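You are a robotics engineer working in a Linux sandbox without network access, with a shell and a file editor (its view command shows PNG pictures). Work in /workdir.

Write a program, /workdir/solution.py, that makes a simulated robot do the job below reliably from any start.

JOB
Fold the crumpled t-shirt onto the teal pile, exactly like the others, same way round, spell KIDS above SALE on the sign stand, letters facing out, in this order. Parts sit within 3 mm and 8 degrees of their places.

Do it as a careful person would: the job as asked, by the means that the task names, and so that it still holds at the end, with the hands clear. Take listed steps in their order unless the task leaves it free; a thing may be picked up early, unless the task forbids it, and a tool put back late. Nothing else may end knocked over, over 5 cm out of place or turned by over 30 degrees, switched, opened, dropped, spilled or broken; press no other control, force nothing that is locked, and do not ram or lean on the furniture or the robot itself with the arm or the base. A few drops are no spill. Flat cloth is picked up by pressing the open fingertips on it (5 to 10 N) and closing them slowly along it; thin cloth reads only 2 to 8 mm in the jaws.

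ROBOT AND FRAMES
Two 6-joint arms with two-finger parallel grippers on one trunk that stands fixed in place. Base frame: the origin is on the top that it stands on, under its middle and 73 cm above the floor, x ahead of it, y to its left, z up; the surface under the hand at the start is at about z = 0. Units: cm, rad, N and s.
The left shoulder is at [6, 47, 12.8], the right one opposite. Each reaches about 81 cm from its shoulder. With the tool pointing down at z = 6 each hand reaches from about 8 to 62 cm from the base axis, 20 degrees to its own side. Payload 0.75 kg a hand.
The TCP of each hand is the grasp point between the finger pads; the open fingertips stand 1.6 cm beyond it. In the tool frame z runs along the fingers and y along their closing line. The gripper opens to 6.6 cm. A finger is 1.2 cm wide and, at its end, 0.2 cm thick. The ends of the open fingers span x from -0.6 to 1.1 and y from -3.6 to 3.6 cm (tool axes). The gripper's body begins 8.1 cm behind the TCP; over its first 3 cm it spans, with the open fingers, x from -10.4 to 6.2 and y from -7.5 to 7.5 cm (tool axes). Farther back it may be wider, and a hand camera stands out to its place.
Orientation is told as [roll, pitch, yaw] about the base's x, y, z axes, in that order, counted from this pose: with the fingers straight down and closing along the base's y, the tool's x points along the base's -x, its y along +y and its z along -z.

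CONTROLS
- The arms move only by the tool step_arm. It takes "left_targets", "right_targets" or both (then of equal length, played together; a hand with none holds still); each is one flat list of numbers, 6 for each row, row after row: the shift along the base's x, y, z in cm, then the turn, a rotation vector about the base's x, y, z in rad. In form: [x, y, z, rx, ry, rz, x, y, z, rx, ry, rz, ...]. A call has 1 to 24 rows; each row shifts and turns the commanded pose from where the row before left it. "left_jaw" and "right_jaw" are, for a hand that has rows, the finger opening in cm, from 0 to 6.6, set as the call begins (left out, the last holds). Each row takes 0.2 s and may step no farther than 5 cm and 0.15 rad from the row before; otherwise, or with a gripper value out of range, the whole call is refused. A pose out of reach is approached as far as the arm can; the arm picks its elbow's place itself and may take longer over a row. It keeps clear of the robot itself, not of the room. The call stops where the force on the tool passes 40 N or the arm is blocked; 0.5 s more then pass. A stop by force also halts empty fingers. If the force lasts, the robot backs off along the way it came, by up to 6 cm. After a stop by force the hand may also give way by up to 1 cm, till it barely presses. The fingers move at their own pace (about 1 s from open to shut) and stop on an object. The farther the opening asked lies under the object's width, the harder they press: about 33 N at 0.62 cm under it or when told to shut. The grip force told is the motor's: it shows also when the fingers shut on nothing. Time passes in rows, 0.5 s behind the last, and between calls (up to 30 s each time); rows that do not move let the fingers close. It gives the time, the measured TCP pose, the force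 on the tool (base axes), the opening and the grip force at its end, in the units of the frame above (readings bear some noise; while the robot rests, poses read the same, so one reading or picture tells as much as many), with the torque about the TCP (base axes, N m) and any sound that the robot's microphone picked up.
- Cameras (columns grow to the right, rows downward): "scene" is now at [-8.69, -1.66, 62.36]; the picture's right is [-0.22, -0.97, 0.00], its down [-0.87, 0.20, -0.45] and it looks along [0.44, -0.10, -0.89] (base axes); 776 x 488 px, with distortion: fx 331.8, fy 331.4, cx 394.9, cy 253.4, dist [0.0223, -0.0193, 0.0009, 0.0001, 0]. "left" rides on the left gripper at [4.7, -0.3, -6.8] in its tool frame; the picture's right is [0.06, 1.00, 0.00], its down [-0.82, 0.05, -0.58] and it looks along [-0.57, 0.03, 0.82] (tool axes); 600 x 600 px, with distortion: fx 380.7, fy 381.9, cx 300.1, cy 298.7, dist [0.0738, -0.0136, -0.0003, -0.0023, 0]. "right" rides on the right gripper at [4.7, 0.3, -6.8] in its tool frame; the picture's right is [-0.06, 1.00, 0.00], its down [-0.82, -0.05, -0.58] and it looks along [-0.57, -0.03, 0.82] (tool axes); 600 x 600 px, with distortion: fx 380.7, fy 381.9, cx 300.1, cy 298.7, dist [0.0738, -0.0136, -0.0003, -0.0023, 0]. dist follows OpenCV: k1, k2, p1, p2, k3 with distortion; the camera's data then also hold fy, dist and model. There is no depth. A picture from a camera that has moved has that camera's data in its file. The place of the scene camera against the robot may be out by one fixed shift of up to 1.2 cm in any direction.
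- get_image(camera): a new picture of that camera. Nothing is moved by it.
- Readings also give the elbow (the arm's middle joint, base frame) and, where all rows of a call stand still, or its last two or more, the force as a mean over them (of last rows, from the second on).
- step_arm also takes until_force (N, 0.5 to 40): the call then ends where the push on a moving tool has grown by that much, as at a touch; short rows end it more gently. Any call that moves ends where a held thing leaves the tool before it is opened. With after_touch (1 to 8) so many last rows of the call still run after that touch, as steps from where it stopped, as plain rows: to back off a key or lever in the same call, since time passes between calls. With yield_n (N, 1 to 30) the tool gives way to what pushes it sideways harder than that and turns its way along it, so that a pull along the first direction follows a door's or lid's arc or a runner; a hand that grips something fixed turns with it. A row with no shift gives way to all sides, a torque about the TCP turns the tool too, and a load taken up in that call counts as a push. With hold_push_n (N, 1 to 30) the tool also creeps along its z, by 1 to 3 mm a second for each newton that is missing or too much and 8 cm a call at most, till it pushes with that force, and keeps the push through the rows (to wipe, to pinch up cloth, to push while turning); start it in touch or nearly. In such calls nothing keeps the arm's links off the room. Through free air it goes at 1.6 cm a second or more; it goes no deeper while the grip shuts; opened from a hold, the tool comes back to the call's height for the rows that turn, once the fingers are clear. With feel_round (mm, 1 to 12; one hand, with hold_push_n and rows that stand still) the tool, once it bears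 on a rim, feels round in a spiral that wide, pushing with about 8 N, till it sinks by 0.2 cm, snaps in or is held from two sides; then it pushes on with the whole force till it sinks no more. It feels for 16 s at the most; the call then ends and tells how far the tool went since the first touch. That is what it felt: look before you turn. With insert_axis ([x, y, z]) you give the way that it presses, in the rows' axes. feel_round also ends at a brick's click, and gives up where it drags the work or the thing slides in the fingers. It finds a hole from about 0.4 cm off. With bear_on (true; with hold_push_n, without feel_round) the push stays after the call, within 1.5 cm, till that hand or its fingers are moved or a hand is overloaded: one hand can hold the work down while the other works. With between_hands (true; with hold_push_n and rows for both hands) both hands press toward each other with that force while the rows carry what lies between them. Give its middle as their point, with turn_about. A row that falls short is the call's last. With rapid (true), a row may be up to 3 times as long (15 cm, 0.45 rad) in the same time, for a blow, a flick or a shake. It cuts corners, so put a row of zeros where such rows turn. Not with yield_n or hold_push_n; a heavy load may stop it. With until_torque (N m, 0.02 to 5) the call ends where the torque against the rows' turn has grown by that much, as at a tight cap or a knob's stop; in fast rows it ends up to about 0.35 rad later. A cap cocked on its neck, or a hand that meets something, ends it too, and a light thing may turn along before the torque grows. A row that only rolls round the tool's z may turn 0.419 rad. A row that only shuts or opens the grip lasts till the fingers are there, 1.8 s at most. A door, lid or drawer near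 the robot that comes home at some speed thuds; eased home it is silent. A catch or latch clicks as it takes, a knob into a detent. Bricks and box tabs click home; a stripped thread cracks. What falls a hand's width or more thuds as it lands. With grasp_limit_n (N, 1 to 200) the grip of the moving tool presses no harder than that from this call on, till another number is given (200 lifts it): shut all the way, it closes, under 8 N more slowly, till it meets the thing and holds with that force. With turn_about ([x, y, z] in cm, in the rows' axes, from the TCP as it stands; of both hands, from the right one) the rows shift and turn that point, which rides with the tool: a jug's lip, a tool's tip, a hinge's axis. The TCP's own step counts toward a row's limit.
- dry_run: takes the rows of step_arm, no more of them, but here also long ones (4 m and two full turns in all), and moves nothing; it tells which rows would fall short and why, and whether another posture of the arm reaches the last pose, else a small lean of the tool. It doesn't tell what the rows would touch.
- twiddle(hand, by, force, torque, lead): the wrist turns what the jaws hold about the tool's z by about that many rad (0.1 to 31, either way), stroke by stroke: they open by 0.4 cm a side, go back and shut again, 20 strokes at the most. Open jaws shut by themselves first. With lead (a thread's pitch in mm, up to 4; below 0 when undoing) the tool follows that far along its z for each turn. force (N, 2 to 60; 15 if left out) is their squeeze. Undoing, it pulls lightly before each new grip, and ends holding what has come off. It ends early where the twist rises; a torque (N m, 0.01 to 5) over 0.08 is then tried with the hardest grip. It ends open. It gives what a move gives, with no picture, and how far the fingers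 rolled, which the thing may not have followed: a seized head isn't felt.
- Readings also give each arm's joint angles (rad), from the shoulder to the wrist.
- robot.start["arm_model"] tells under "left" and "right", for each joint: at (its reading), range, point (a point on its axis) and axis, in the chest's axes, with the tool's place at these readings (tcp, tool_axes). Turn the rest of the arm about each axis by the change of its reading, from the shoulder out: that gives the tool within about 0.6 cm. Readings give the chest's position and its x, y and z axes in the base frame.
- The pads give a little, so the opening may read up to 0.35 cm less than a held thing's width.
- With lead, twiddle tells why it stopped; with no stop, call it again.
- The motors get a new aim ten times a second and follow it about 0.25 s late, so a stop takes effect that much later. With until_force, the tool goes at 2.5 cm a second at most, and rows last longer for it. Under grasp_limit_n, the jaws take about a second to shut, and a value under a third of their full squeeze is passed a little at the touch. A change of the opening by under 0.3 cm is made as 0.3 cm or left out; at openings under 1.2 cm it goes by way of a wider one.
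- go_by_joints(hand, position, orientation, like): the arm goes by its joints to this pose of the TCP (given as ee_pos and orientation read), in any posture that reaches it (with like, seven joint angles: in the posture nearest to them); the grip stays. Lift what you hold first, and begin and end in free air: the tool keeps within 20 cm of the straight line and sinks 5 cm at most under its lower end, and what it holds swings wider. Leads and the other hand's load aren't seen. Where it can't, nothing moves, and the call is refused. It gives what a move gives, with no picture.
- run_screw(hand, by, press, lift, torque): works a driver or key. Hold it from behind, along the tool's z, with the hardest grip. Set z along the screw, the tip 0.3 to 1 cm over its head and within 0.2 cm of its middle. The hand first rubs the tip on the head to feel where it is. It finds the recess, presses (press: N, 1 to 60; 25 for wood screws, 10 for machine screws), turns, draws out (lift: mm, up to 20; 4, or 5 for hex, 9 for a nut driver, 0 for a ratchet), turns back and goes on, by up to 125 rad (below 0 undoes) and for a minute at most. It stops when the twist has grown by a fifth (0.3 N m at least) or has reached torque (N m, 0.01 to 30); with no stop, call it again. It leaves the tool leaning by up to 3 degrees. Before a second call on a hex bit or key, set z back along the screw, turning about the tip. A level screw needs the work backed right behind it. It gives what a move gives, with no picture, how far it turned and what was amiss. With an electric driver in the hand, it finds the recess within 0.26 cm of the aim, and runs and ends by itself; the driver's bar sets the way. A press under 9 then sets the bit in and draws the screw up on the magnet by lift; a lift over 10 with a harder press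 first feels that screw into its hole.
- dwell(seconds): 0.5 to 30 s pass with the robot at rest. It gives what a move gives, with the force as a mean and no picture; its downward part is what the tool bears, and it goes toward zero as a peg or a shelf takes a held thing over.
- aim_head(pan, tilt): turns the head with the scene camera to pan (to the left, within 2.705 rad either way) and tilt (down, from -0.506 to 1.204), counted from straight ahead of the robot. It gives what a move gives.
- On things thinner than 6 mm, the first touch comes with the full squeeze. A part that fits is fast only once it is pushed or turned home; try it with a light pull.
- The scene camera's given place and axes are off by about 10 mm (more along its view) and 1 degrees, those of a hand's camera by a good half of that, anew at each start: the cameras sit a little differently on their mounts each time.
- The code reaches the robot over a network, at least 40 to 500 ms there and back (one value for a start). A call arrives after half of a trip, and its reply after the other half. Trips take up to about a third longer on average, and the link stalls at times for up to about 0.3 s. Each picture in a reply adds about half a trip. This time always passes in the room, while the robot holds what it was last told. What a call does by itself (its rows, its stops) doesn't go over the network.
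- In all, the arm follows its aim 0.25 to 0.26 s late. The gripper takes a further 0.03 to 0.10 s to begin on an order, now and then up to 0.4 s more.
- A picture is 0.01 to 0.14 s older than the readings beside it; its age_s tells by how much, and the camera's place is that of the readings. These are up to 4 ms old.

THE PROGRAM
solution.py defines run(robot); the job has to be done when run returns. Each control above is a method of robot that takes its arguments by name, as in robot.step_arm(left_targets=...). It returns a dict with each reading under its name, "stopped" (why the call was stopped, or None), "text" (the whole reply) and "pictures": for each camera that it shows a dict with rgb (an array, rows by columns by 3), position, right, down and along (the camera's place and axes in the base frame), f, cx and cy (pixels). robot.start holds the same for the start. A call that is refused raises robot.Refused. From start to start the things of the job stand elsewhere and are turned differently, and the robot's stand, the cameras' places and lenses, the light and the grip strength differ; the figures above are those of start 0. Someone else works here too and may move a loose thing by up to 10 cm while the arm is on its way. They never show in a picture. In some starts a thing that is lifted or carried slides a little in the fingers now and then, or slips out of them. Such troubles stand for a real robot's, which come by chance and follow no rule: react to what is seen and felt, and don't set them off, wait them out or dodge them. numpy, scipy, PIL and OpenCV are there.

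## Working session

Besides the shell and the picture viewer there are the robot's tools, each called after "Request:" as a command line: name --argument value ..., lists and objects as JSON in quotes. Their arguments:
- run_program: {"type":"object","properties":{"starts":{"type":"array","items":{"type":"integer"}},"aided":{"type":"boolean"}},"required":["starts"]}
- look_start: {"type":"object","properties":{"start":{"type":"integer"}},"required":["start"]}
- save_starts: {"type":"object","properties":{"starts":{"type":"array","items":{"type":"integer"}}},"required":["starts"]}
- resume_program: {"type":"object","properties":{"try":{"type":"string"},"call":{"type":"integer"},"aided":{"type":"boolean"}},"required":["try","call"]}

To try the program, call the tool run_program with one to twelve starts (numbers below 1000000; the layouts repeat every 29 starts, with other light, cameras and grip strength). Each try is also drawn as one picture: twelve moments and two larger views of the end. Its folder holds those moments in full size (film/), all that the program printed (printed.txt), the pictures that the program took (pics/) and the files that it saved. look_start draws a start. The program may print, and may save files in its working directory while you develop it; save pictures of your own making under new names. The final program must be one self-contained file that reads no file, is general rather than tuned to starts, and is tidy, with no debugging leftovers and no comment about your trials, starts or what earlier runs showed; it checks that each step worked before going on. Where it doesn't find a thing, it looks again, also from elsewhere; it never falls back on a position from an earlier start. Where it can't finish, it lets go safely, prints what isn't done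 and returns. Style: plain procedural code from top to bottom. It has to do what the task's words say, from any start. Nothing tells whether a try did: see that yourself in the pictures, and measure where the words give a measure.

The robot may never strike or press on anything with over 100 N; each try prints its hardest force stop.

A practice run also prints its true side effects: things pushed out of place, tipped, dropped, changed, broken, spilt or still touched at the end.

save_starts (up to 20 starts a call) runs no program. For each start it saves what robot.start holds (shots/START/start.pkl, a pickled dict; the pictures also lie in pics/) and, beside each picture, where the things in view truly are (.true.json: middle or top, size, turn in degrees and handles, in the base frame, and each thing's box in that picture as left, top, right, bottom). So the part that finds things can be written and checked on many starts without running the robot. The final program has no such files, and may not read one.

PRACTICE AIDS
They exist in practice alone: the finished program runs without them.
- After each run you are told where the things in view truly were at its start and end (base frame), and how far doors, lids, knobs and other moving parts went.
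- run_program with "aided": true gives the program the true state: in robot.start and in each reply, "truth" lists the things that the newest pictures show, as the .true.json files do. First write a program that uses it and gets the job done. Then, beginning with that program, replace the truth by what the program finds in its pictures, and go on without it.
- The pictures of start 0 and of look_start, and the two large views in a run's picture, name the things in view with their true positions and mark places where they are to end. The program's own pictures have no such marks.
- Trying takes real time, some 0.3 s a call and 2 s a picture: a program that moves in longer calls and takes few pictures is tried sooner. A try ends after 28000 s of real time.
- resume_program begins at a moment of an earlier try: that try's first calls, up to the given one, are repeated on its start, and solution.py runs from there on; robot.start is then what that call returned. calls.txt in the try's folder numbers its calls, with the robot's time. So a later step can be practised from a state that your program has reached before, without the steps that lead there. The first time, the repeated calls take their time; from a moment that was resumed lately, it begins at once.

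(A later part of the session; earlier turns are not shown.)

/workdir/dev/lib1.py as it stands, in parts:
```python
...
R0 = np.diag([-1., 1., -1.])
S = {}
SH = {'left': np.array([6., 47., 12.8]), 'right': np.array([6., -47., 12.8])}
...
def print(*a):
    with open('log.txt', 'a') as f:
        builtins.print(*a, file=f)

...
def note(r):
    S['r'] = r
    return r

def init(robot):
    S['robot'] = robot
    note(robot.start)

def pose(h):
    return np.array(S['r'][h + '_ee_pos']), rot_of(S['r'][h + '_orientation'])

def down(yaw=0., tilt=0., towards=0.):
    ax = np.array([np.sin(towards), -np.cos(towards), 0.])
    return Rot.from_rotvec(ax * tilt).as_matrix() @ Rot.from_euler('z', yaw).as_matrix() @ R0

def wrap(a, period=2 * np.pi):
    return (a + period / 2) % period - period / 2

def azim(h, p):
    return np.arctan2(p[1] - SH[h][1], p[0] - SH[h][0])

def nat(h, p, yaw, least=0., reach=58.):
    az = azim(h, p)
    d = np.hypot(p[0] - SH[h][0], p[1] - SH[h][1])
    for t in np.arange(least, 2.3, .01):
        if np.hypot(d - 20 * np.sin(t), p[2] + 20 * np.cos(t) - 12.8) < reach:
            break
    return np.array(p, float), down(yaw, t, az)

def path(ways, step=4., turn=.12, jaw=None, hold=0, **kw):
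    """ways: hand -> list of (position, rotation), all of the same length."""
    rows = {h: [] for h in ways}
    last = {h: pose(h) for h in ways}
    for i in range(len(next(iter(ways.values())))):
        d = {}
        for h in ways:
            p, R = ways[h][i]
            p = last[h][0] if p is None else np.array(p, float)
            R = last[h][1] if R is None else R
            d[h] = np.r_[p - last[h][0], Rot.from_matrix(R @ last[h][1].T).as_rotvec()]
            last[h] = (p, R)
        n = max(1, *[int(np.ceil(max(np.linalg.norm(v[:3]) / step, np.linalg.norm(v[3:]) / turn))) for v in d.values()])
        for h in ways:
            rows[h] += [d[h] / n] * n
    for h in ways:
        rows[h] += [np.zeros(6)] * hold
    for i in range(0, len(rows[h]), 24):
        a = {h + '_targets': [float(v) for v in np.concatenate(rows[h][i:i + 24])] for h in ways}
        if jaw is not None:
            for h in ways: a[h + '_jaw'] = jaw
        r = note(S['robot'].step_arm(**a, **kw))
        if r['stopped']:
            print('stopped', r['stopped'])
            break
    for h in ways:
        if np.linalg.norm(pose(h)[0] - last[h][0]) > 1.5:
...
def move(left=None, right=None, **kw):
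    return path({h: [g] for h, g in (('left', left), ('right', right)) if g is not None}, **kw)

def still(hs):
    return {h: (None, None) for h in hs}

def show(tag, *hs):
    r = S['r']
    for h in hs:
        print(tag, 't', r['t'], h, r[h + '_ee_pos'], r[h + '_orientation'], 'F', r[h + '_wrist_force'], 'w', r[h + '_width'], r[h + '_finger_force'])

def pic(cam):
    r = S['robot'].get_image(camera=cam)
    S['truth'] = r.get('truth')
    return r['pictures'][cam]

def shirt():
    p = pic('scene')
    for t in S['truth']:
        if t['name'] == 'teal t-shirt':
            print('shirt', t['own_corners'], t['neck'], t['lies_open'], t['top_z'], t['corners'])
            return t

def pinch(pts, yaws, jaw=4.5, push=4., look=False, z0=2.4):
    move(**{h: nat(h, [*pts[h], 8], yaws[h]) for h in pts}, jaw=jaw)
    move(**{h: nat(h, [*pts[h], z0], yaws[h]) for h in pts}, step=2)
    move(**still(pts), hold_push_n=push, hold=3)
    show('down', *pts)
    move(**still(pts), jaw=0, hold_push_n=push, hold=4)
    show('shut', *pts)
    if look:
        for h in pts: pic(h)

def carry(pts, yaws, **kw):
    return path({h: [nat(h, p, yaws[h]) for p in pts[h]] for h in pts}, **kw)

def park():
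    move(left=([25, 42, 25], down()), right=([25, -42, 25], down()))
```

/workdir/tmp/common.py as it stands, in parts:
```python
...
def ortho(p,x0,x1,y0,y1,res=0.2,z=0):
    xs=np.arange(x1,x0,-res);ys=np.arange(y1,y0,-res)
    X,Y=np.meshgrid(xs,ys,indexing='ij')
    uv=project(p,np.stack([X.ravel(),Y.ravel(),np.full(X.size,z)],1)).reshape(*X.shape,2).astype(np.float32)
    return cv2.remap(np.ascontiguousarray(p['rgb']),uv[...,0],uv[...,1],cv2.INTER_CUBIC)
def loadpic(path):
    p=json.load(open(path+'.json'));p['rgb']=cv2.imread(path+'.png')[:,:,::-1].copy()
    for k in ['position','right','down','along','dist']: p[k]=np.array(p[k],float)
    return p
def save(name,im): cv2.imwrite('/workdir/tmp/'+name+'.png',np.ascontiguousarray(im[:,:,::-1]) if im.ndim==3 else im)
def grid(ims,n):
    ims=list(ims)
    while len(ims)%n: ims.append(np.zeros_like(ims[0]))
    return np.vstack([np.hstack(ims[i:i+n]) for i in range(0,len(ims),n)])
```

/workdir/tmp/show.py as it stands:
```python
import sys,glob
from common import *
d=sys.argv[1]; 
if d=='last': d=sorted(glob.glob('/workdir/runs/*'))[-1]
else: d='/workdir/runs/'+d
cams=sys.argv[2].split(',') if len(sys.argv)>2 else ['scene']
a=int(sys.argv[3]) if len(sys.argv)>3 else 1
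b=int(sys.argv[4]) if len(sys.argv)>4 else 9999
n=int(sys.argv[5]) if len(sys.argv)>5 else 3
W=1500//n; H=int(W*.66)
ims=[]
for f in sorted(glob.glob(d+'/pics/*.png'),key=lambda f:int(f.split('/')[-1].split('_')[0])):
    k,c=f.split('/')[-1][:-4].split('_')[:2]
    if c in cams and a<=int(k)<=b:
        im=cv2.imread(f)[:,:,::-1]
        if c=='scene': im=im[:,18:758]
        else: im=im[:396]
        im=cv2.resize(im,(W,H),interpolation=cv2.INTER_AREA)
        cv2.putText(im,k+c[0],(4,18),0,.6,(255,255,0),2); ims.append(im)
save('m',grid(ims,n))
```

View /workdir/tmp/m.png

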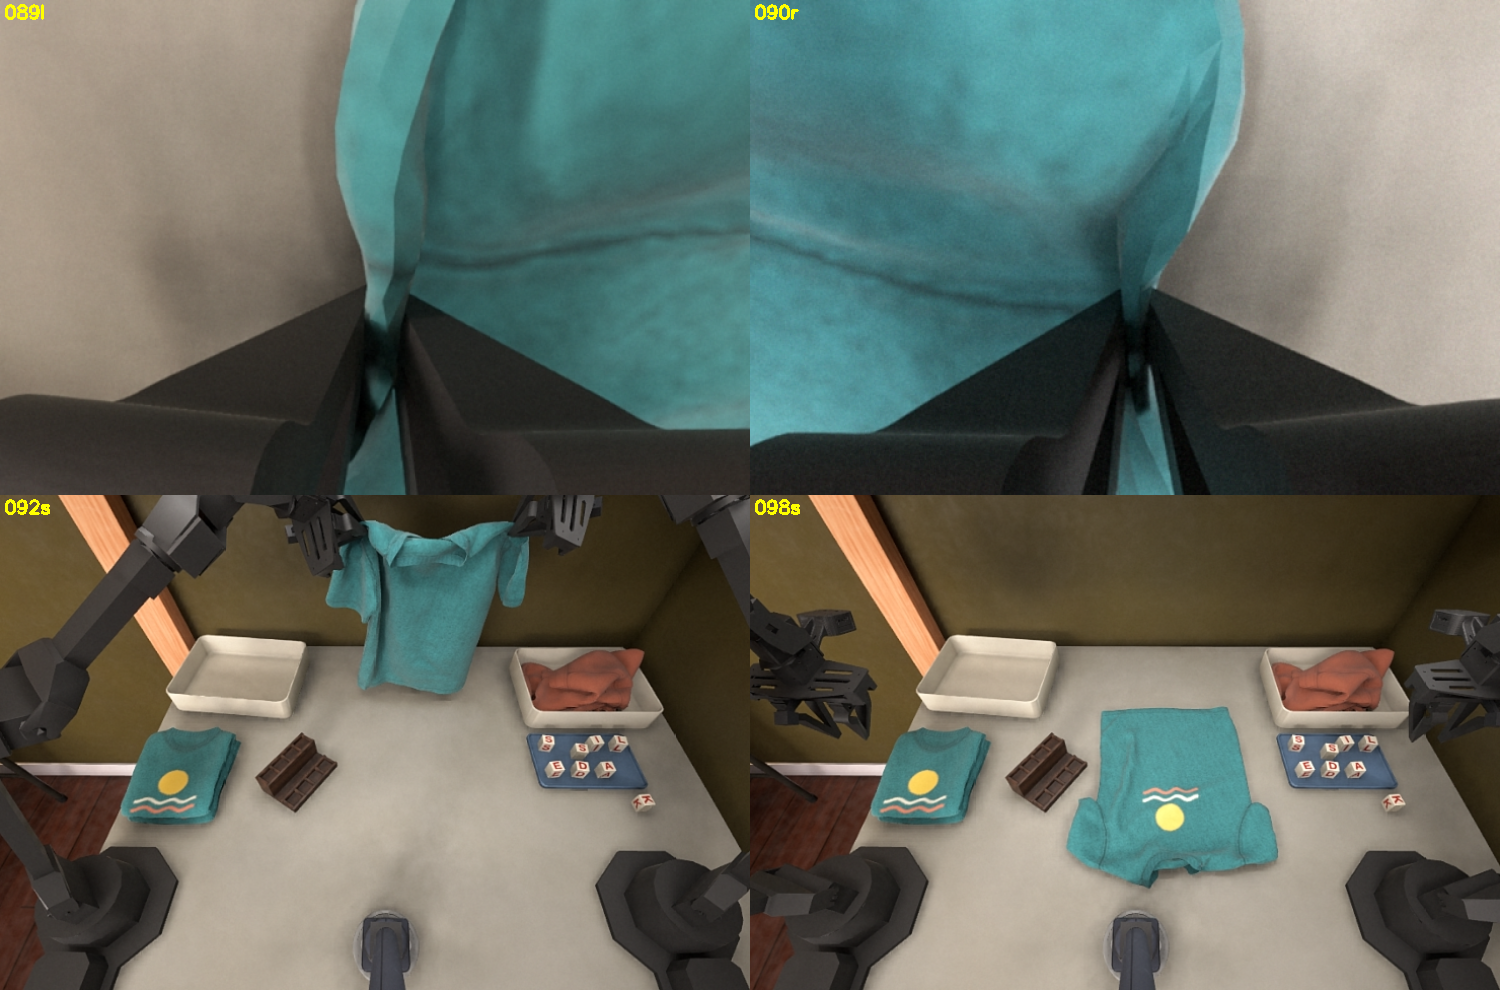

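```bash
cd /workdir; cat > dev/e6.py <<'EOF'

def dry(h, poses):
    rows = []
    last = pose(h)
    for p, R in poses:
        rows.append(np.r_[p - last[0], Rot.from_matrix(R @ last[1].T).as_rotvec()])
        last = (p, R)
    return S['robot'].dry_run(**{h + '_targets': [float(v) for v in np.concatenate(rows)]})

def run(robot):
    import re
    init(robot)
    park()
    first = abs(robot.start['left_ee_pos'][0] - 34.16) < .1
    if first:
        for yaw in (0, -45, -90, -135, 45):
            for z in (2, 20, 45):
                out = []
                for y in (24, 16, 8, 0, -8, -16, -24):
                    xs = np.arange(26, 2, -1.)
                    r = dry('left', [nat('left', [x, y, z], np.radians(yaw)) for x in xs])
                    m = re.search(r'row (\d+)', r['text'])
                    out.append(int(xs[int(m.group(1)) - 1]) if m else 0)
                    if z == 2 and y == 0 and yaw == 0: print(r)
                print(yaw, z, out)
    data = []
    for x, y, z, yaw in [(33, -33, 20, 0), (33, -40, 14, 0), (36, -36, 12, 60), (36, -36, 12, -60), (38, -36, 12, 120), (36, -38, 9, 0), (30, -30, 18, -30)]:
        move(right=nat('right', (x, y, z), np.radians(yaw)), left=nat('left', (x, 26, z + 3), np.radians(-yaw)))
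        pr = pic('right'); t = S['truth']; pl = pic('left')
        data.append(dict(r={k: v for k, v in S['r'].items() if k != 'pictures'}, right=pr, left=pl, truth=t + S['truth']))
    pickle.dump(data, open('data.pkl', 'wb'))
EOF
cat dev/lib1.py dev/e6.py > solution.py
```

```text
(no output)
```

Request:
run_program --starts '[0,9,21]' --aided true

```text
start 0: the program ran to its end; ended at 46 s after 128 calls; force stops 0; side effects: none; picture: runs/009_start0/film.png
truly, at the start (base frame, cm): teal t-shirt middle [30.2, 1.9, 3.0], its own corners (two of the hem, then the upper outer ends) [[31.0, -5.2, 0.2], [30.4, 0.3, 0.1], [40.4, 5.5, 0.1], [22.7, -4.1, 0.1]], the middle of its top edge [32.9, 10.6, 0.4], 20% lying open; sign stand middle [34.4, 29.4, 2.7], turned 163.0 degrees; letter block middle [39.9, -30.4, 2.0], turned -87.0 degrees; letter block middle [33.1, -35.6, 2.0], turned -87.0 degrees; letter block middle [39.9, -40.8, 2.0], turned -99.0 degrees; letter block middle [33.1, -25.2, 2.0], turned -83.0 degrees; letter block middle [27.0, -39.8, 1.5], turned -26.0 degrees; letter block middle [39.3, -36.9, 2.0], turned -88.0 degrees; letter block middle [33.1, -30.4, 2.0], turned -99.0 degrees; letter block middle [39.9, -25.2, 2.0], turned -99.0 degrees; letter tray middle [36.5, -33.0, 0.6], turned -90.0 degrees; orange shorts middle [56.7, -37.9, 3.6], its own corners (two of the hem, then the upper outer ends) [[61.5, -41.9, 0.5], [59.5, -30.9, 0.5], [61.8, -29.2, 3.0], [65.8, -42.2, 0.9]], the middle of its top edge [57.5, -29.4, 4.9], 19% lying open; sorting tub middle [56.5, -37.0, 3.0], turned -90.0 degrees
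truly, at the end (base frame, cm): teal t-shirt middle [30.2, 1.9, 3.0], its own corners (two of the hem, then the upper outer ends) [[31.0, -5.2, 0.2], [30.4, 0.3, 0.1], [40.4, 5.5, 0.1], [22.7, -4.1, 0.1]], the middle of its top edge [32.9, 10.6, 0.4], 20% lying open; sign stand middle [34.4, 29.4, 2.7], turned 163.0 degrees; letter block middle [39.9, -30.4, 2.0], turned -87.0 degrees; letter block middle [33.1, -35.6, 2.0], turned -87.0 degrees; letter block middle [39.9, -40.8, 2.0], turned -99.0 degrees; letter block middle [33.1, -25.2, 2.0], turned -83.0 degrees; letter block middle [27.0, -39.8, 1.5], turned -26.0 degrees; letter block middle [39.3, -36.9, 2.0], turned -88.0 degrees; letter block middle [33.1, -30.4, 2.0], turned -99.0 degrees; letter block middle [39.9, -25.2, 2.0], turned -99.0 degrees; letter tray middle [36.5, -33.0, 0.6], turned -90.0 degrees; folded teal t-shirt middle [33.5, 50.9, 3.1], turned -85.0 degrees; folded teal t-shirt middle [34.0, 50.8, 1.0], turned -86.0 degrees; orange shorts middle [56.7, -37.9, 3.6], its own corners (two of the hem, then the upper outer ends) [[61.5, -41.9, 0.5], [59.5, -30.9, 0.5], [61.8, -29.2, 3.0], [65.8, -42.2, 0.9]], the middle of its top edge [57.5, -29.4, 4.9], 19% lying open; sorting tub middle [56.5, -37.0, 3.0], turned -90.0 degrees; sorting tub middle [60.6, 42.4, 3.0], turned -92.0 degrees

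start 9: the program ran to its end; ended at 36 s after 23 calls; force stops 0; side effects: none; picture: runs/009_start9/film.png
truly, at the start (base frame, cm): teal t-shirt middle [30.2, -3.1, 3.0], its own corners (two of the hem, then the upper outer ends) [[31.0, -10.2, 0.2], [30.4, -4.7, 0.1], [40.4, 0.5, 0.1], [22.7, -9.1, 0.1]], the middle of its top edge [32.9, 5.6, 0.4], 20% lying open; sign stand middle [32.6, 25.3, 2.7], turned -70.0 degrees; letter block middle [39.9, -35.4, 2.0], turned -87.0 degrees; letter block middle [33.1, -40.6, 2.0], turned -87.0 degrees; letter block middle [39.9, -45.8, 2.0], turned -99.0 degrees; letter block middle [33.1, -30.2, 2.0], turned -83.0 degrees; letter block middle [25.6, -36.3, 1.5], turned 43.0 degrees; letter block middle [39.9, -40.6, 2.0], turned -83.0 degrees; letter block middle [33.1, -35.4, 2.0], turned -99.0 degrees; letter block middle [39.9, -30.2, 2.0], turned -99.0 degrees; letter tray middle [36.5, -38.0, 0.6], turned -90.0 degrees; orange shorts middle [56.7, -42.9, 3.6], its own corners (two of the hem, then the upper outer ends) [[61.5, -46.9, 0.5], [59.5, -35.9, 0.5], [61.8, -34.2, 3.0], [65.8, -47.2, 0.9]], the middle of its top edge [57.5, -34.4, 4.9], 19% lying open; sorting tub middle [56.5, -42.0, 3.0], turned -90.0 degrees
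truly, at the end (base frame, cm): teal t-shirt middle [30.2, -3.1, 3.0], its own corners (two of the hem, then the upper outer ends) [[31.0, -10.2, 0.2], [30.4, -4.7, 0.1], [40.4, 0.5, 0.1], [22.7, -9.1, 0.1]], the middle of its top edge [32.9, 5.6, 0.4], 20% lying open; sign stand middle [32.6, 25.3, 2.7], turned -70.0 degrees; letter block middle [39.9, -35.4, 2.0], turned -87.0 degrees; letter block middle [33.1, -40.6, 2.0], turned -87.0 degrees; letter block middle [39.9, -45.8, 2.0], turned -99.0 degrees; letter block middle [33.1, -30.2, 2.0], turned -83.0 degrees; letter block middle [25.6, -36.3, 1.5], turned 43.0 degrees; letter block middle [39.9, -40.6, 2.0], turned -83.0 degrees; letter block middle [33.1, -35.4, 2.0], turned -99.0 degrees; letter block middle [39.9, -30.2, 2.0], turned -99.0 degrees; letter tray middle [36.5, -38.0, 0.6], turned -90.0 degrees; folded teal t-shirt middle [32.3, 46.3, 3.1], turned -89.0 degrees; folded teal t-shirt middle [32.5, 45.9, 1.0], turned -90.0 degrees; orange shorts middle [56.7, -42.9, 3.6], its own corners (two of the hem, then the upper outer ends) [[61.5, -46.9, 0.5], [59.5, -35.9, 0.5], [61.8, -34.2, 3.0], [65.8, -47.2, 0.9]], the middle of its top edge [57.5, -34.4, 4.9], 19% lying open; sorting tub middle [56.5, -42.0, 3.0], turned -90.0 degrees; sorting tub middle [58.8, 40.8, 3.0], turned -84.0 degrees

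start 21: the program ran to its end; ended at 38 s after 23 calls; force stops 0; side effects: none; picture: runs/009_start21/film.png
truly, at the start (base frame, cm): teal t-shirt middle [30.2, 1.9, 3.0], its own corners (two of the hem, then the upper outer ends) [[31.0, -5.2, 0.2], [30.4, 0.3, 0.1], [40.4, 5.5, 0.1], [22.7, -4.1, 0.1]], the middle of its top edge [32.9, 10.6, 0.4], 20% lying open; sign stand middle [37.5, 31.5, 2.7], turned -90.0 degrees; letter block middle [39.9, -30.4, 2.0], turned -87.0 degrees; letter block middle [33.1, -35.6, 2.0], turned -87.0 degrees; letter block middle [39.9, -40.8, 2.0], turned -99.0 degrees; letter block middle [33.1, -25.2, 2.0], turned -83.0 degrees; letter block middle [25.2, -32.1, 1.5], turned 20.0 degrees; letter block middle [39.9, -35.6, 2.0], turned -83.0 degrees; letter block middle [33.1, -30.4, 2.0], turned -99.0 degrees; letter block middle [39.9, -25.2, 2.0], turned -99.0 degrees; letter tray middle [36.5, -33.0, 0.6], turned -90.0 degrees; orange shorts middle [56.7, -37.9, 3.6], its own corners (two of the hem, then the upper outer ends) [[61.5, -41.9, 0.5], [59.5, -30.9, 0.5], [61.8, -29.2, 3.0], [65.8, -42.2, 0.9]], the middle of its top edge [57.5, -29.4, 4.9], 19% lying open; sorting tub middle [56.5, -37.0, 3.0], turned -90.0 degrees
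truly, at the end (base frame, cm): teal t-shirt middle [30.2, 1.9, 3.0], its own corners (two of the hem, then the upper outer ends) [[31.0, -5.2, 0.2], [30.4, 0.3, 0.1], [40.4, 5.5, 0.1], [22.7, -4.1, 0.1]], the middle of its top edge [32.9, 10.6, 0.4], 20% lying open; sign stand middle [37.5, 31.5, 2.7], turned -90.0 degrees; letter block middle [39.9, -30.4, 2.0], turned -87.0 degrees; letter block middle [33.1, -35.6, 2.0], turned -87.0 degrees; letter block middle [39.9, -40.8, 2.0], turned -99.0 degrees; letter block middle [33.1, -25.2, 2.0], turned -83.0 degrees; letter block middle [25.2, -32.1, 1.5], turned 20.0 degrees; letter block middle [39.9, -35.6, 2.0], turned -83.0 degrees; letter block middle [33.1, -30.4, 2.0], turned -99.0 degrees; letter block middle [39.9, -25.2, 2.0], turned -99.0 degrees; letter tray middle [36.5, -33.0, 0.6], turned -90.0 degrees; folded teal t-shirt middle [32.3, 51.3, 3.1], turned -89.0 degrees; orange shorts middle [56.7, -37.9, 3.6], its own corners (two of the hem, then the upper outer ends) [[61.5, -41.9, 0.5], [59.5, -30.9, 0.5], [61.8, -29.2, 3.0], [65.8, -42.2, 0.9]], the middle of its top edge [57.5, -29.4, 4.9], 19% lying open; folded teal t-shirt middle [32.5, 50.9, 1.0], turned -90.0 degrees; sorting tub middle [56.5, -37.0, 3.0], turned -90.0 degrees; sorting tub middle [58.6, 38.1, 3.0], turned -93.0 degrees
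```

```bash
cd /workdir; cat runs/009_start0/log.txt | cut -c1-600; cd tmp;  python3 show.py 009_start9 right,left 1 999 4
```

```text
{'stopped': None, 'text': "left hand would fall short: row 10, 11, 12, 13, 14, 15, 16, 17, 18, 19, 20, 21, 22, 23, 24 (row 10: the arm would meet the robot's body; short by 0.5 cm and 0.0 rad; no clear posture reaches the last pose from here)", 'left hand would fall short': "row 10, 11, 12, 13, 14, 15, 16, 17, 18, 19, 20, 21, 22, 23, 24 (row 10: the arm would meet the robot's body; short by 0.5 cm and 0.0 rad; no clear posture reaches the last pose from here)", 'truth': [{'name': 'teal t-shirt', 'centre': [30.2, 1.9, 3.0], 'corners': [[32.0, 11.5, 0.3], [21.4, 0.5, 0.9], [30.1, -9.0, 1.1], [41
0 2 [11, 13, 15, 17, 19, 20, 22]
0 20 [11, 13, 15, 17, 18, 20, 22]
0 45 [23, 13, 15, 17, 19, 20, 26]
-45 2 [11, 13, 15, 16, 18, 20, 22]
-45 20 [11, 13, 15, 16, 18, 20, 22]
-45 45 [23, 13, 15, 17, 18, 20, 26]
-90 2 [11, 13, 14, 16, 18, 20, 22]
-90 20 [11, 13, 14, 16, 18, 20, 22]
-90 45 [23, 13, 14, 16, 18, 20, 26]
-135 2 [11, 13, 14, 16, 18, 20, 22]
-135 20 [11, 13, 14, 16, 18, 20, 22]
-135 45 [24, 13, 15, 16, 18, 26, 26]
45 2 [11, 13, 15, 17, 19, 20, 22]
45 20 [11, 13, 15, 17, 19, 20, 22]
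45 45 [23, 13, 15, 17, 19, 21, 26]
```

View /workdir/tmp/m.png

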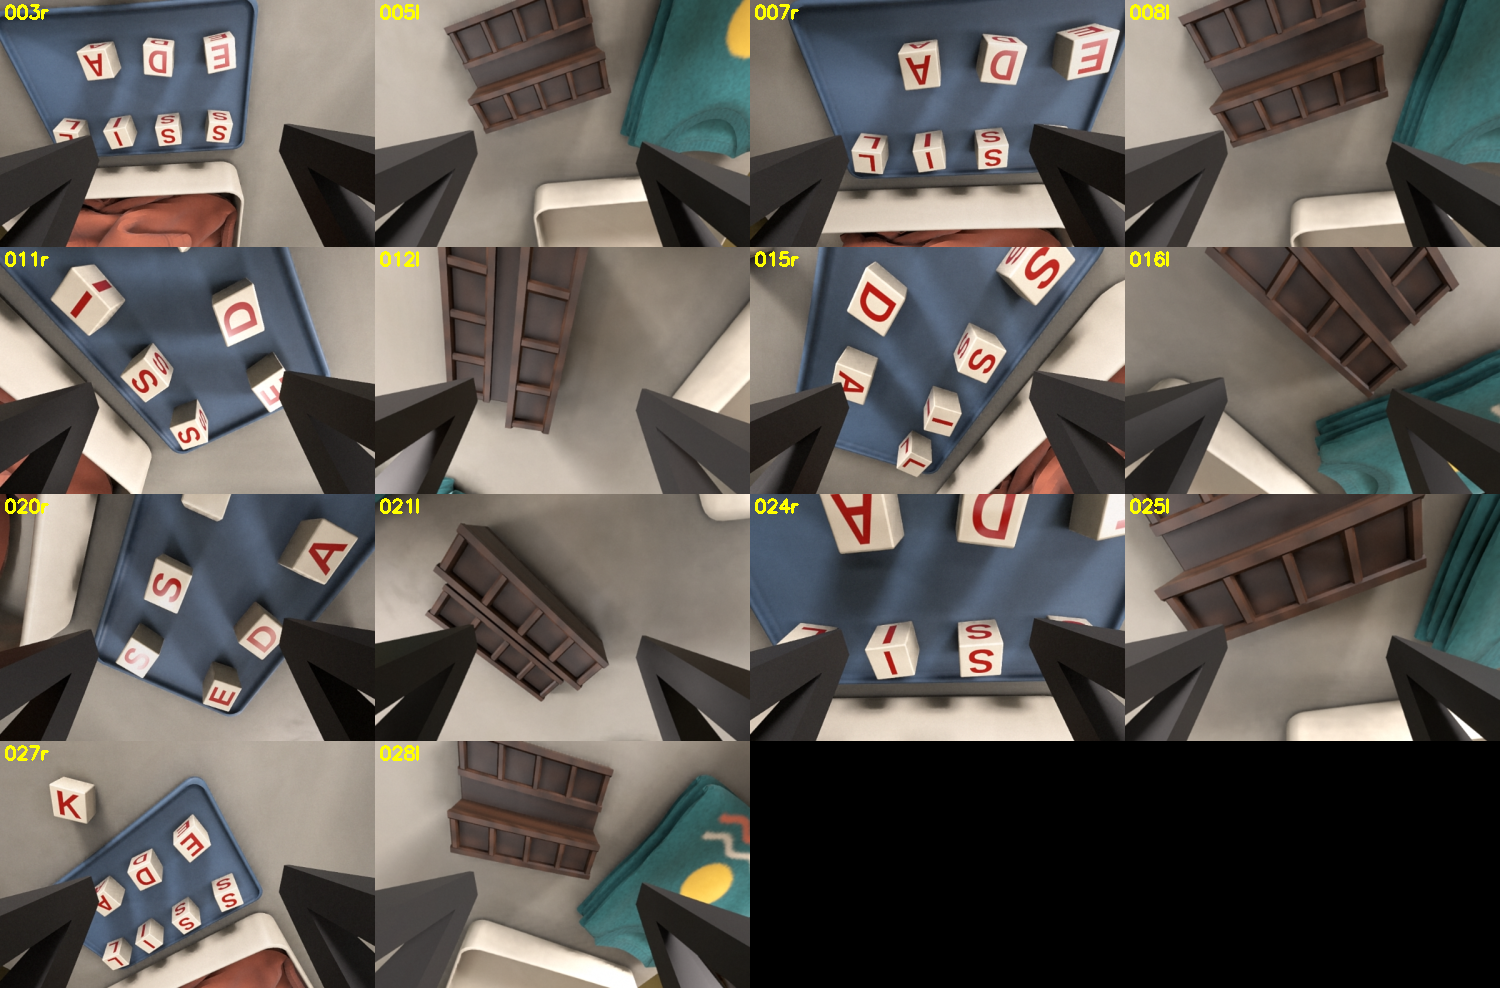

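```bash
cd /workdir
cat > dev/e7.py <<'EOF'

def run(robot):
    init(robot)
    yaws = {'left': 0, 'right': 0}
    pinch({'left': [48.6, 7.3], 'right': [49.6, -20.3]}, yaws)
    c = -7.
    def both(l, w=13.7):
        return {'left': [(x, c + w, z) for x, z in l], 'right': [(x, c - w, z) for x, z in l]}
    carry(both([(44, 20), (36, 47)]), yaws)
    carry(both([(36, 50), (36, 45), (36, 50), (36, 45)]), yaws, step=5)
    shirt()
    carry(both([(17.5, 44), (21, 40), (46, 8), (52, 3)]), yaws, step=5)
    show('low', 'left', 'right')
    move(**still(yaws), jaw=4)
    carry(both([(52, 14)]), yaws)
    park()
    shirt()
EOF
cat dev/lib1.py dev/e7.py > solution.py
```

```text
(no output)
```

Request:
resume_program --try "008_start7" --call 75 --aided true

```text
start 7: the program ran to its end; ended at 151 s after 12 calls; force stops 0; side effects: none; picture: runs/010_start7/film.png
truly, at the start (base frame, cm): teal t-shirt middle [30.2, -8.1, 3.0], its own corners (two of the hem, then the upper outer ends) [[31.0, -15.2, 0.2], [30.4, -9.7, 0.1], [40.4, -4.5, 0.1], [22.7, -14.1, 0.1]], the middle of its top edge [32.9, 0.6, 0.4], 20% lying open; sign stand middle [31.8, 18.2, 2.7], turned -34.0 degrees; letter block middle [37.7, -41.7, 2.0], turned 80.0 degrees; letter block middle [33.1, -45.6, 2.0], turned -87.0 degrees; letter block middle [39.9, -50.8, 2.0], turned -99.0 degrees; letter block middle [33.1, -35.2, 2.0], turned -83.0 degrees; letter block middle [25.7, -50.7, 1.5], turned -174.0 degrees; letter block middle [39.9, -45.6, 2.0], turned -83.0 degrees; letter block middle [33.1, -40.4, 2.0], turned -99.0 degrees; letter block middle [39.9, -35.2, 2.0], turned -99.0 degrees; folded teal t-shirt middle [32.3, 42.5, 3.1], turned -89.0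 degrees; folded teal t-shirt middle [32.5, 42.1, 1.0], turned -90.0 degrees; sorting tub middle [60.3, 36.1, 3.0], turned -95.0 degrees; letter tray middle [36.5, -43.0, 0.6], turned -90.0 degrees; orange shorts middle [56.7, -47.9, 3.6], its own corners (two of the hem, then the upper outer ends) [[61.5, -51.9, 0.5], [59.5, -40.9, 0.5], [61.8, -39.2, 3.0], [65.8, -52.2, 0.9]], the middle of its top edge [57.5, -39.4, 4.9], 19% lying open
truly, at the end (base frame, cm): teal t-shirt middle [18.2, -8.0, 1.7], its own corners (two of the hem, then the upper outer ends) [[30.1, -18.0, 2.9], [21.3, 1.7, 3.2], [14.1, 9.3, 0.1], [20.2, -23.3, 0.1]], the middle of its top edge [13.5, -6.9, 0.4], 35% lying open; sign stand middle [31.8, 18.2, 2.7], turned -34.0 degrees; letter block middle [37.7, -41.7, 2.0], turned 80.0 degrees; letter block middle [33.1, -45.6, 2.0], turned -87.0 degrees; letter block middle [39.9, -50.8, 2.0], turned -99.0 degrees; letter block middle [33.1, -35.2, 2.0], turned -83.0 degrees; letter block middle [25.7, -50.7, 1.5], turned -174.0 degrees; letter block middle [39.9, -45.6, 2.0], turned -83.0 degrees; letter block middle [33.1, -40.4, 2.0], turned -99.0 degrees; letter block middle [39.9, -35.2, 2.0], turned -99.0 degrees; folded teal t-shirt middle [32.3, 42.5, 3.1], turned -89.0 degrees; folded teal t-shirt middle [32.5, 42.1, 1.0], turned -90.0 degrees; letter tray middle [36.5, -43.0, 0.6], turned -90.0 degrees; orange shorts middle [56.7, -47.9, 3.6], its own corners (two of the hem, then the upper outer ends) [[61.5, -51.9, 0.5], [59.5, -40.9, 0.5], [61.8, -39.2, 3.0], [65.8, -52.2, 0.9]], the middle of its top edge [57.5, -39.4, 4.9], 19% lying open; sorting tub middle [56.5, -47.0, 3.0], turned -90.0 degrees; sorting tub middle [60.3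, 36.1, 3.0], turned -95.0 degrees
```

```bash
cd /workdir; d=$(ls -d runs/* | tail -1); echo $d; cat $d/log.txt | cut -c1-250; tail -1 $d/calls.txt; cd tmp; python3 show.py last scene 102 999 2
```

```text
runs/010_start7
down t 132.8 left [48.76, 7.14, 1.8] [-0.047, -0.054, 0.0] F [-4.1, 3.5, 4.1] w 4.47 0.1
down t 132.8 right [49.89, -20.19, 1.83] [0.005, -0.003, -0.002] F [0.1, 0.8, 2.1] w 4.47 0.0
shut t 135.0 left [48.49, 6.64, 1.86] [-0.052, -0.056, -0.007] F [-3.8, 2.4, 5.8] w 0.29 30.1
shut t 135.0 right [49.66, -19.5, 1.8] [0.012, -0.01, 0.009] F [1.6, 2.4, 4.5] w 0.36 30.2
SHORT left [36.   6.7 47. ] [36.95  6.28 45.45] []
shirt [[37.2, -20.7, 44.6], [37.5, 6.8, 45.4], [36.0, 10.4, 12.6], [34.9, -22.0, 11.8]] [34.2, -6.0, 5.1] 0.17 47.4 [[37.3, 10.5, 13.2], [31.1, 12.0, 11.9], [30.8, -24.9, 10.7], [37.0, -21.4, 45.5]]
SHORT left [52.   6.7  3. ] [17.91  6.31 43.31] ['right hand out of reach, approached as far as the arm can: row 5 (row 5: joint 5 at its end (1 is at the shoulder); short by 3.5 cm and 0.105 rad)']
SHORT right [ 52.  -20.7   3. ] [ 21.43 -20.39  43.8 ] ['right hand out of reach, approached as far as the arm can: row 5 (row 5: joint 5 at its end (1 is at the shoulder); short by 3.5 cm and 0.105 rad)']
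low t 142.5 left [17.91, 6.31, 43.31] [-0.494, -0.145, 0.035] F [0.0, 0.1, -4.4] w 0.26 30.1
low t 142.5 right [21.43, -20.39, 43.8] [0.117, -0.103, -0.002] F [1.9, 4.3, 4.5] w 0.36 30.5
shirt [[30.1, -18.0, 2.9], [21.3, 1.7, 3.2], [14.1, 9.3, 0.1], [20.2, -23.3, 0.1]] [13.5, -6.9, 0.4] 0.35 5.3 [[23.9, 5.8, 0.2], [10.1, 10.7, 0.5], [16.3, -25.6, 0.8], [28.6, -21.9, 2.0]]
87 150.9 s get_image
```

View /workdir/tmp/m.png

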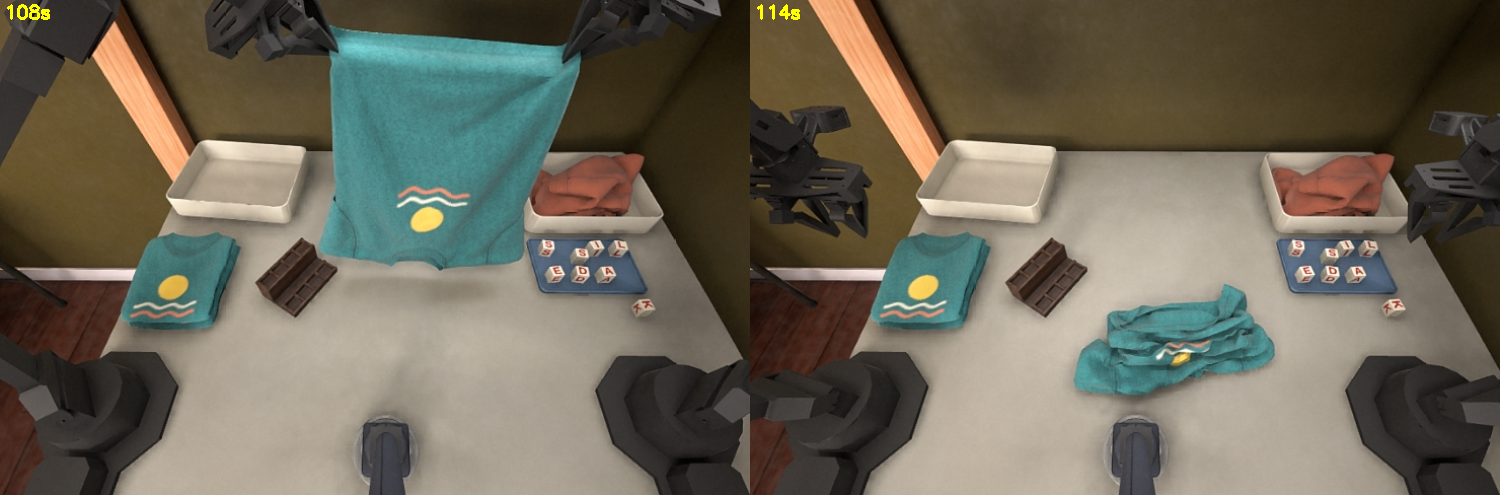

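```bash
cd /workdir/tmp; cat ../runs/010_start7/calls.txt | tail -12; python3 -c "
from common import *
a=cv2.imread('../runs/010_start7/pics/108_scene.png')[170:290,320:590,::-1]
b=cv2.imread('../runs/008_start7/pics/098_scene.png')[280:400,320:590,::-1]
c=cv2.imread('../runs/007_start7/pics/068_scene.png')[240:360,330:600,::-1]
d=cv2.imread('../runs/007_start7/pics/071_scene.png')[270:390,330:600,::-1]
save('m',cv2.resize(grid([a,b,c,d],2),None,fx=2.8,fy=2.8,interpolation=cv2.INTER_CUBIC))
"
```

```text
76 130.1 s step_arm
77 131.3 s step_arm
78 132.8 s step_arm
79 135.0 s step_arm
80 138.4 s step_arm
81 140.7 s step_arm
82 140.8 s get_image
83 142.5 s step_arm
84 144.6 s step_arm
85 147.8 s step_arm
86 150.8 s step_arm
87 150.9 s get_image
```

View /workdir/tmp/m.png

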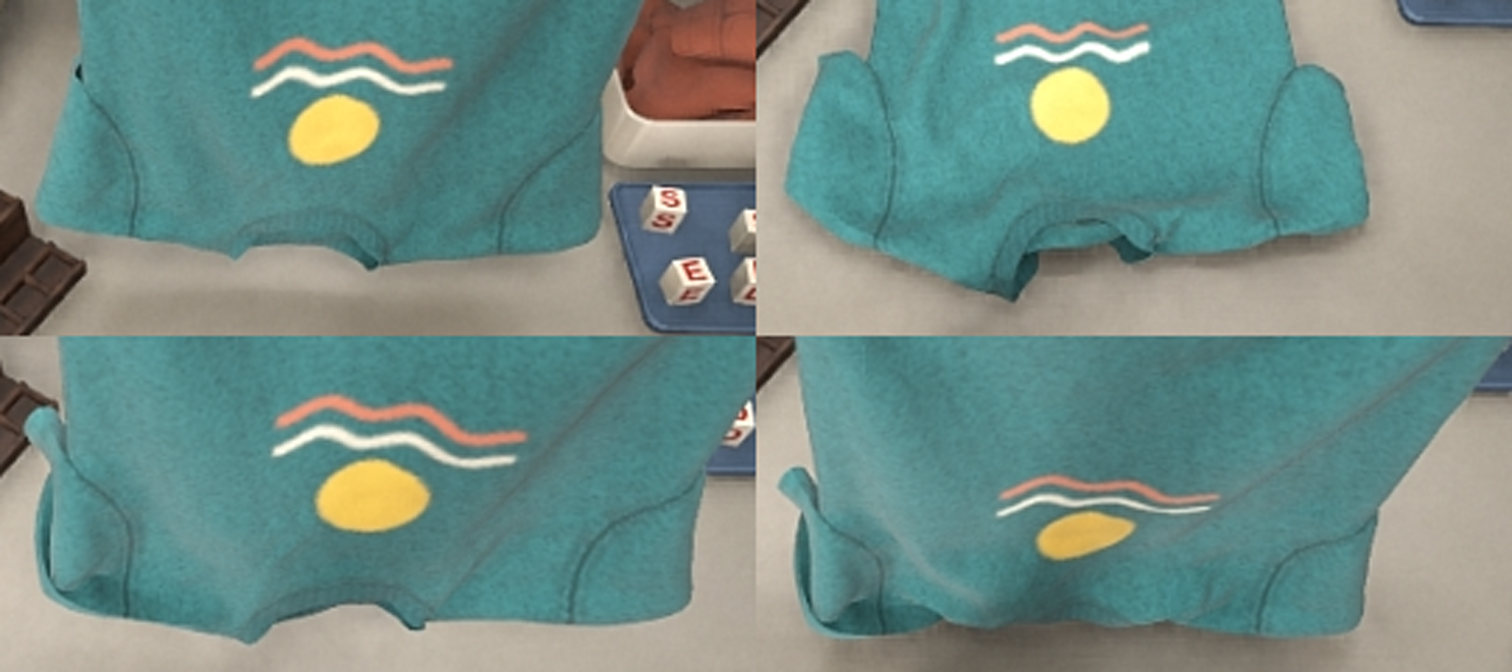

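```bash
cd /workdir; python3 - <<'EOF'
s=open('dev/lib1.py').read()
a=s.index('def down('); b=s.index('def show(')
new='''def wrap(a, period=2 * np.pi):
    return (a + period / 2) % period - period / 2

def unit(a):
    return np.array([np.cos(a), np.sin(a)])

def azim(h, p):
    return np.arctan2(p[1] - SH[h][1], p[0] - SH[h][0])

def tool_axes(yaw, lean):
    return Rot.from_rotvec([lean[1], -lean[0], 0]).as_matrix() @ Rot.from_euler('z', yaw).as_matrix() @ R0

def state(h):
    p, R = pose(h)
    z = R[:, 2]
    lean = z[:2] / max(np.hypot(*z[:2]), 1e-9) * np.arccos(np.clip(-z[2], -1, 1))
    F = tool_axes(0, lean).T @ R
    az = azim(h, p)
    return np.r_[p, az + wrap(-np.arctan2(F[1, 0], F[0, 0]) - az), lean]

def can_reach(h, p, lean):
    z = tool_axes(0, lean)[:, 2]
    w = p - 20 * z - SH[h]
    d = np.linalg.norm(w)
    if not 14 < d < 58.3:
        return False
    drop = np.arcsin(w[2] / d) - np.arccos((d * d + 30 ** 2 - 30.6 ** 2) / (60 * d))
    fore = np.r_[w[:2] / np.hypot(*w[:2]) * np.cos(drop), np.sin(drop)]
    return fore @ z > np.cos(2.08)

def reaching(h, p, lean):
    out = unit(azim(h, p))
    for t in np.arange(0, 2.3, .02):
        if can_reach(h, p, lean + t * out):
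            return lean + t * out
    return lean

def path(ways, step=4., turn=.13, jaw=None, hold=0, **kw):
    """ways: hand -> list of (x, y, z, yaw[, lean x, lean y]); None keeps a value."""
    last = {h: state(h) for h in ways}
    rows = {h: [] for h in ways}
    for i in range(len(next(iter(ways.values())))):
        goal = {}
        for h in ways:
            g = list(ways[h][i]) + [None, 0, 0][len(ways[h][i]) - 3:]
            goal[h] = g = np.array([a if b is None else b for a, b in zip(last[h], g)], float)
            g[4:] = reaching(h, g[:3], g[4:])
        n = max(int(np.linalg.norm(goal[h][:3] - last[h][:3]) / step) + 1 for h in ways)
        while True:
            new = {}
            for h in ways:
                way = np.linspace(last[h], goal[h], n + 1)
                for w in way[1:-1]:
                    w[4:] = reaching(h, w[:3], w[4:])
                turns = Rot.from_matrix([tool_axes(w[3], w[4:]) for w in way])
                new[h] = np.c_[np.diff(way[:, :3], axis=0), (turns[1:] * turns[:-1].inv()).as_rotvec()]
            worst = max(np.linalg.norm(v[:, 3:], axis=1).max() for v in new.values())
            if worst <= turn or n > 60:
                break
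            n += 1
        for h in ways:
            rows[h] += list(new[h])
        last = goal
    for h in ways:
        rows[h] += [np.zeros(6)] * hold
    for i in range(0, len(rows[h]), 24):
        a = {h + '_targets': [float(v) for v in np.concatenate(rows[h][i:i + 24])] for h in ways}
        if jaw is not None:
            for h in ways: a[h + '_jaw'] = jaw
        r = note(S['robot'].step_arm(**a, **kw))
        if r['stopped']:
            print('stopped', r['stopped'])
            break
    for h in ways:
        if np.linalg.norm(pose(h)[0] - last[h][:3]) > 1.8:
            print('SHORT', h, last[h][:3], pose(h)[0], [l for l in r['text'].split('\\n') if not l.startswith(('left_', 'right_', 'chest', 'head', 't:', 'left joints', 'right joints', 'truth'))])
    return r

def move(left=None, right=None, **kw):
    return path({h: [g] for h, g in (('left', left), ('right', right)) if g is not None}, **kw)

def rest(hs, n=1, jaw=None, **kw):
    a = {h + '_targets': [0.] * 6 * n for h in hs}
    if jaw is not None:
        for h in hs: a[h + '_jaw'] = jaw
    return note(S['robot'].step_arm(**a, **kw))

'''
c=s.index('def pinch(')
tail='''def pinch(pts, yaws, jaw=4.5, push=4., look=False, z0=2.4, above=8):
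    path({h: [(*pts[h], above, yaws[h])] for h in pts}, jaw=jaw)
    path({h: [(*pts[h], z0, yaws[h])] for h in pts}, step=2)
    rest(pts, 3, hold_push_n=push)
    show('down', *pts)
    rest(pts, 4, jaw=0, hold_push_n=push)
    show('shut', *pts)
    if look:
        for h in pts: pic(h)

def lift(hs, dz, **kw):
    path({h: [pose(h)[0] + [0, 0, dz]] for h in hs}, **kw)

def park():
    move(left=(25, 42, 25, 0), right=(25, -42, 25, 0))
'''
open('dev/lib2.py','w').write(s[:a]+new+s[b:c]+tail)
EOF
cat > dev/e8.py <<'EOF'

def run(robot):
    init(robot)
    H = ('left', 'right')
    c = -7.
    def both(l, w=13.7):
        return {'left': [(x, c + w, z) for x, z in l], 'right': [(x, c - w, z) for x, z in l]}
    path(both([(18, 44), (22, 40), (47, 8), (54, 3)]), step=4.9, turn=.149)
    show('low', *H)
    rest(H, jaw=4)
    lift(H, 10)
    park()
    shirt()
EOF
cat dev/lib2.py dev/e8.py > solution.py
```

```text
(no output)
```

Request:
resume_program --try "010_start7" --call 82 --aided true

```text
start 7: the program ran to its end; ended at 152 s after 5 calls; force stops 0; side effects: none; picture: runs/011_start7/film.png
truly, at the start (base frame, cm): teal t-shirt middle [30.2, -8.1, 3.0], its own corners (two of the hem, then the upper outer ends) [[31.0, -15.2, 0.2], [30.4, -9.7, 0.1], [40.4, -4.5, 0.1], [22.7, -14.1, 0.1]], the middle of its top edge [32.9, 0.6, 0.4], 20% lying open; sign stand middle [31.8, 18.2, 2.7], turned -34.0 degrees; letter block middle [37.7, -41.7, 2.0], turned 80.0 degrees; letter block middle [33.1, -45.6, 2.0], turned -87.0 degrees; letter block middle [39.9, -50.8, 2.0], turned -99.0 degrees; letter block middle [33.1, -35.2, 2.0], turned -83.0 degrees; letter block middle [25.7, -50.7, 1.5], turned -174.0 degrees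; letter block middle [39.9, -45.6, 2.0], turned -83.0 degrees; letter block middle [33.1, -40.4, 2.0], turned -99.0 degrees; letter block middle [39.9, -35.2, 2.0], turned -99.0 degrees; folded teal t-shirt middle [32.3, 42.5, 3.1], turned -89.0 degrees; folded teal t-shirt middle [32.5, 42.1, 1.0], turned -90.0 degrees; sorting tub middle [60.3, 36.1, 3.0], turned -95.0 degrees; letter tray middle [36.5, -43.0, 0.6], turned -90.0 degrees; orange shorts middle [56.7, -47.9, 3.6], its own corners (two of the hem, then the upper outer ends) [[61.5, -51.9, 0.5], [59.5, -40.9, 0.5], [61.8, -39.2, 3.0], [65.8, -52.2, 0.9]], the middle of its top edge [57.5, -39.4, 4.9], 19% lying open
truly, at the end (base frame, cm): teal t-shirt middle [34.2, -7.3, 0.6], its own corners (two of the hem, then the upper outer ends) [[54.8, -20.7, 0.2], [55.8, 6.8, 0.2], [25.7, 9.3, 0.1], [26.2, -22.4, 0.1]], the middle of its top edge [15.1, -7.1, 0.2], 89% lying open; sign stand middle [31.8, 18.2, 2.7], turned -34.0 degrees; letter block middle [37.7, -41.7, 2.0], turned 80.0 degrees; letter block middle [33.1, -45.6, 2.0], turned -87.0 degrees; letter block middle [39.9, -50.8, 2.0], turned -99.0 degrees; letter block middle [33.1, -35.2, 2.0], turned -83.0 degrees; letter block middle [25.7, -50.7, 1.5], turned -174.0 degrees; letter block middle [39.9, -45.6, 2.0], turned -83.0 degrees; letter block middle [33.1, -40.4, 2.0], turned -99.0 degrees; letter block middle [39.9, -35.2, 2.0], turned -99.0 degrees; folded teal t-shirt middle [32.3, 42.5, 3.1], turned -89.0 degrees; folded teal t-shirt middle [32.5, 42.1, 1.0], turned -90.0 degrees; letter tray middle [36.5, -43.0, 0.6], turned -90.0 degrees; orange shorts middle [56.7, -47.9, 3.6], its own corners (two of the hem, then the upper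 outer ends) [[61.5, -51.9, 0.5], [59.5, -40.9, 0.5], [61.8, -39.2, 3.0], [65.8, -52.2, 0.9]], the middle of its top edge [57.5, -39.4, 4.9], 19% lying open; sorting tub middle [56.5, -47.0, 3.0], turned -90.0 degrees; sorting tub middle [60.3, 36.1, 3.0], turned -95.0 degrees
```

```bash
cd /workdir; d=$(ls -d runs/* | tail -1); echo $d; cat $d/log.txt | cut -c1-250; tail -1 $d/calls.txt; cat > tmp/top.py <<'EOF'
import sys,glob
from common import *
d=sys.argv[1]
d=sorted(glob.glob('/workdir/runs/*'))[-1] if d=='last' else '/workdir/runs/'+d
a=int(sys.argv[2]); res=float(sys.argv[3]) if len(sys.argv)>3 else .12
x0,x1,y0,y1=[float(v) for v in sys.argv[4].split(',')] if len(sys.argv)>4 else (4,62,-32,18)
ims=[]
for f in sorted(glob.glob(d+'/pics/*scene.png'),key=lambda f:int(f.split('/')[-1].split('_')[0]))[a:]:
    im=ortho(loadpic(f[:-4]),x0,x1,y0,y1,res,.5)
    for x in range(10,70,10): cv2.putText(im,'-'+str(x),(0,int((x1-x)/res)+4),0,.4,(255,255,0))
    for y in range(-60,70,10): cv2.putText(im,'|'+str(y),(int((y1-y)/res),10),0,.4,(255,255,0))
    ims.append(im)
save('m',grid(ims,min(len(ims),1600//im.shape[1])))
EOF
cd tmp; python3 top.py last -1
```

```text
runs/011_start7
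low t 144.9 left [53.51, 6.79, 3.15] [-0.185, -0.214, 0.019] F [0.0, -2.2, 1.9] w 0.29 29.9
low t 144.9 right [53.28, -20.56, 2.35] [-0.004, 0.016, 0.005] F [-5.6, -1.1, -0.3] w 0.36 29.5
SHORT left [53.72  7.17 12.69] [53.72  7.13 10.62] []
SHORT right [ 53.03 -20.14  12.39] [ 53.67 -20.87  10.56] []
SHORT left [25. 42. 25.] [25.7  41.74 27.67] []
SHORT right [ 25. -42.  25.] [ 25.46 -41.78  27.24] []
shirt [[54.8, -20.7, 0.2], [55.8, 6.8, 0.2], [25.7, 9.3, 0.1], [26.2, -22.4, 0.1]] [15.1, -7.1, 0.2] 0.89 2.7 [[55.7, 7.0, 1.2], [20.9, 11.8, 0.7], [20.7, -25.1, 0.5], [55.2, -21.4, 0.6]]
87 152.0 s get_image
```

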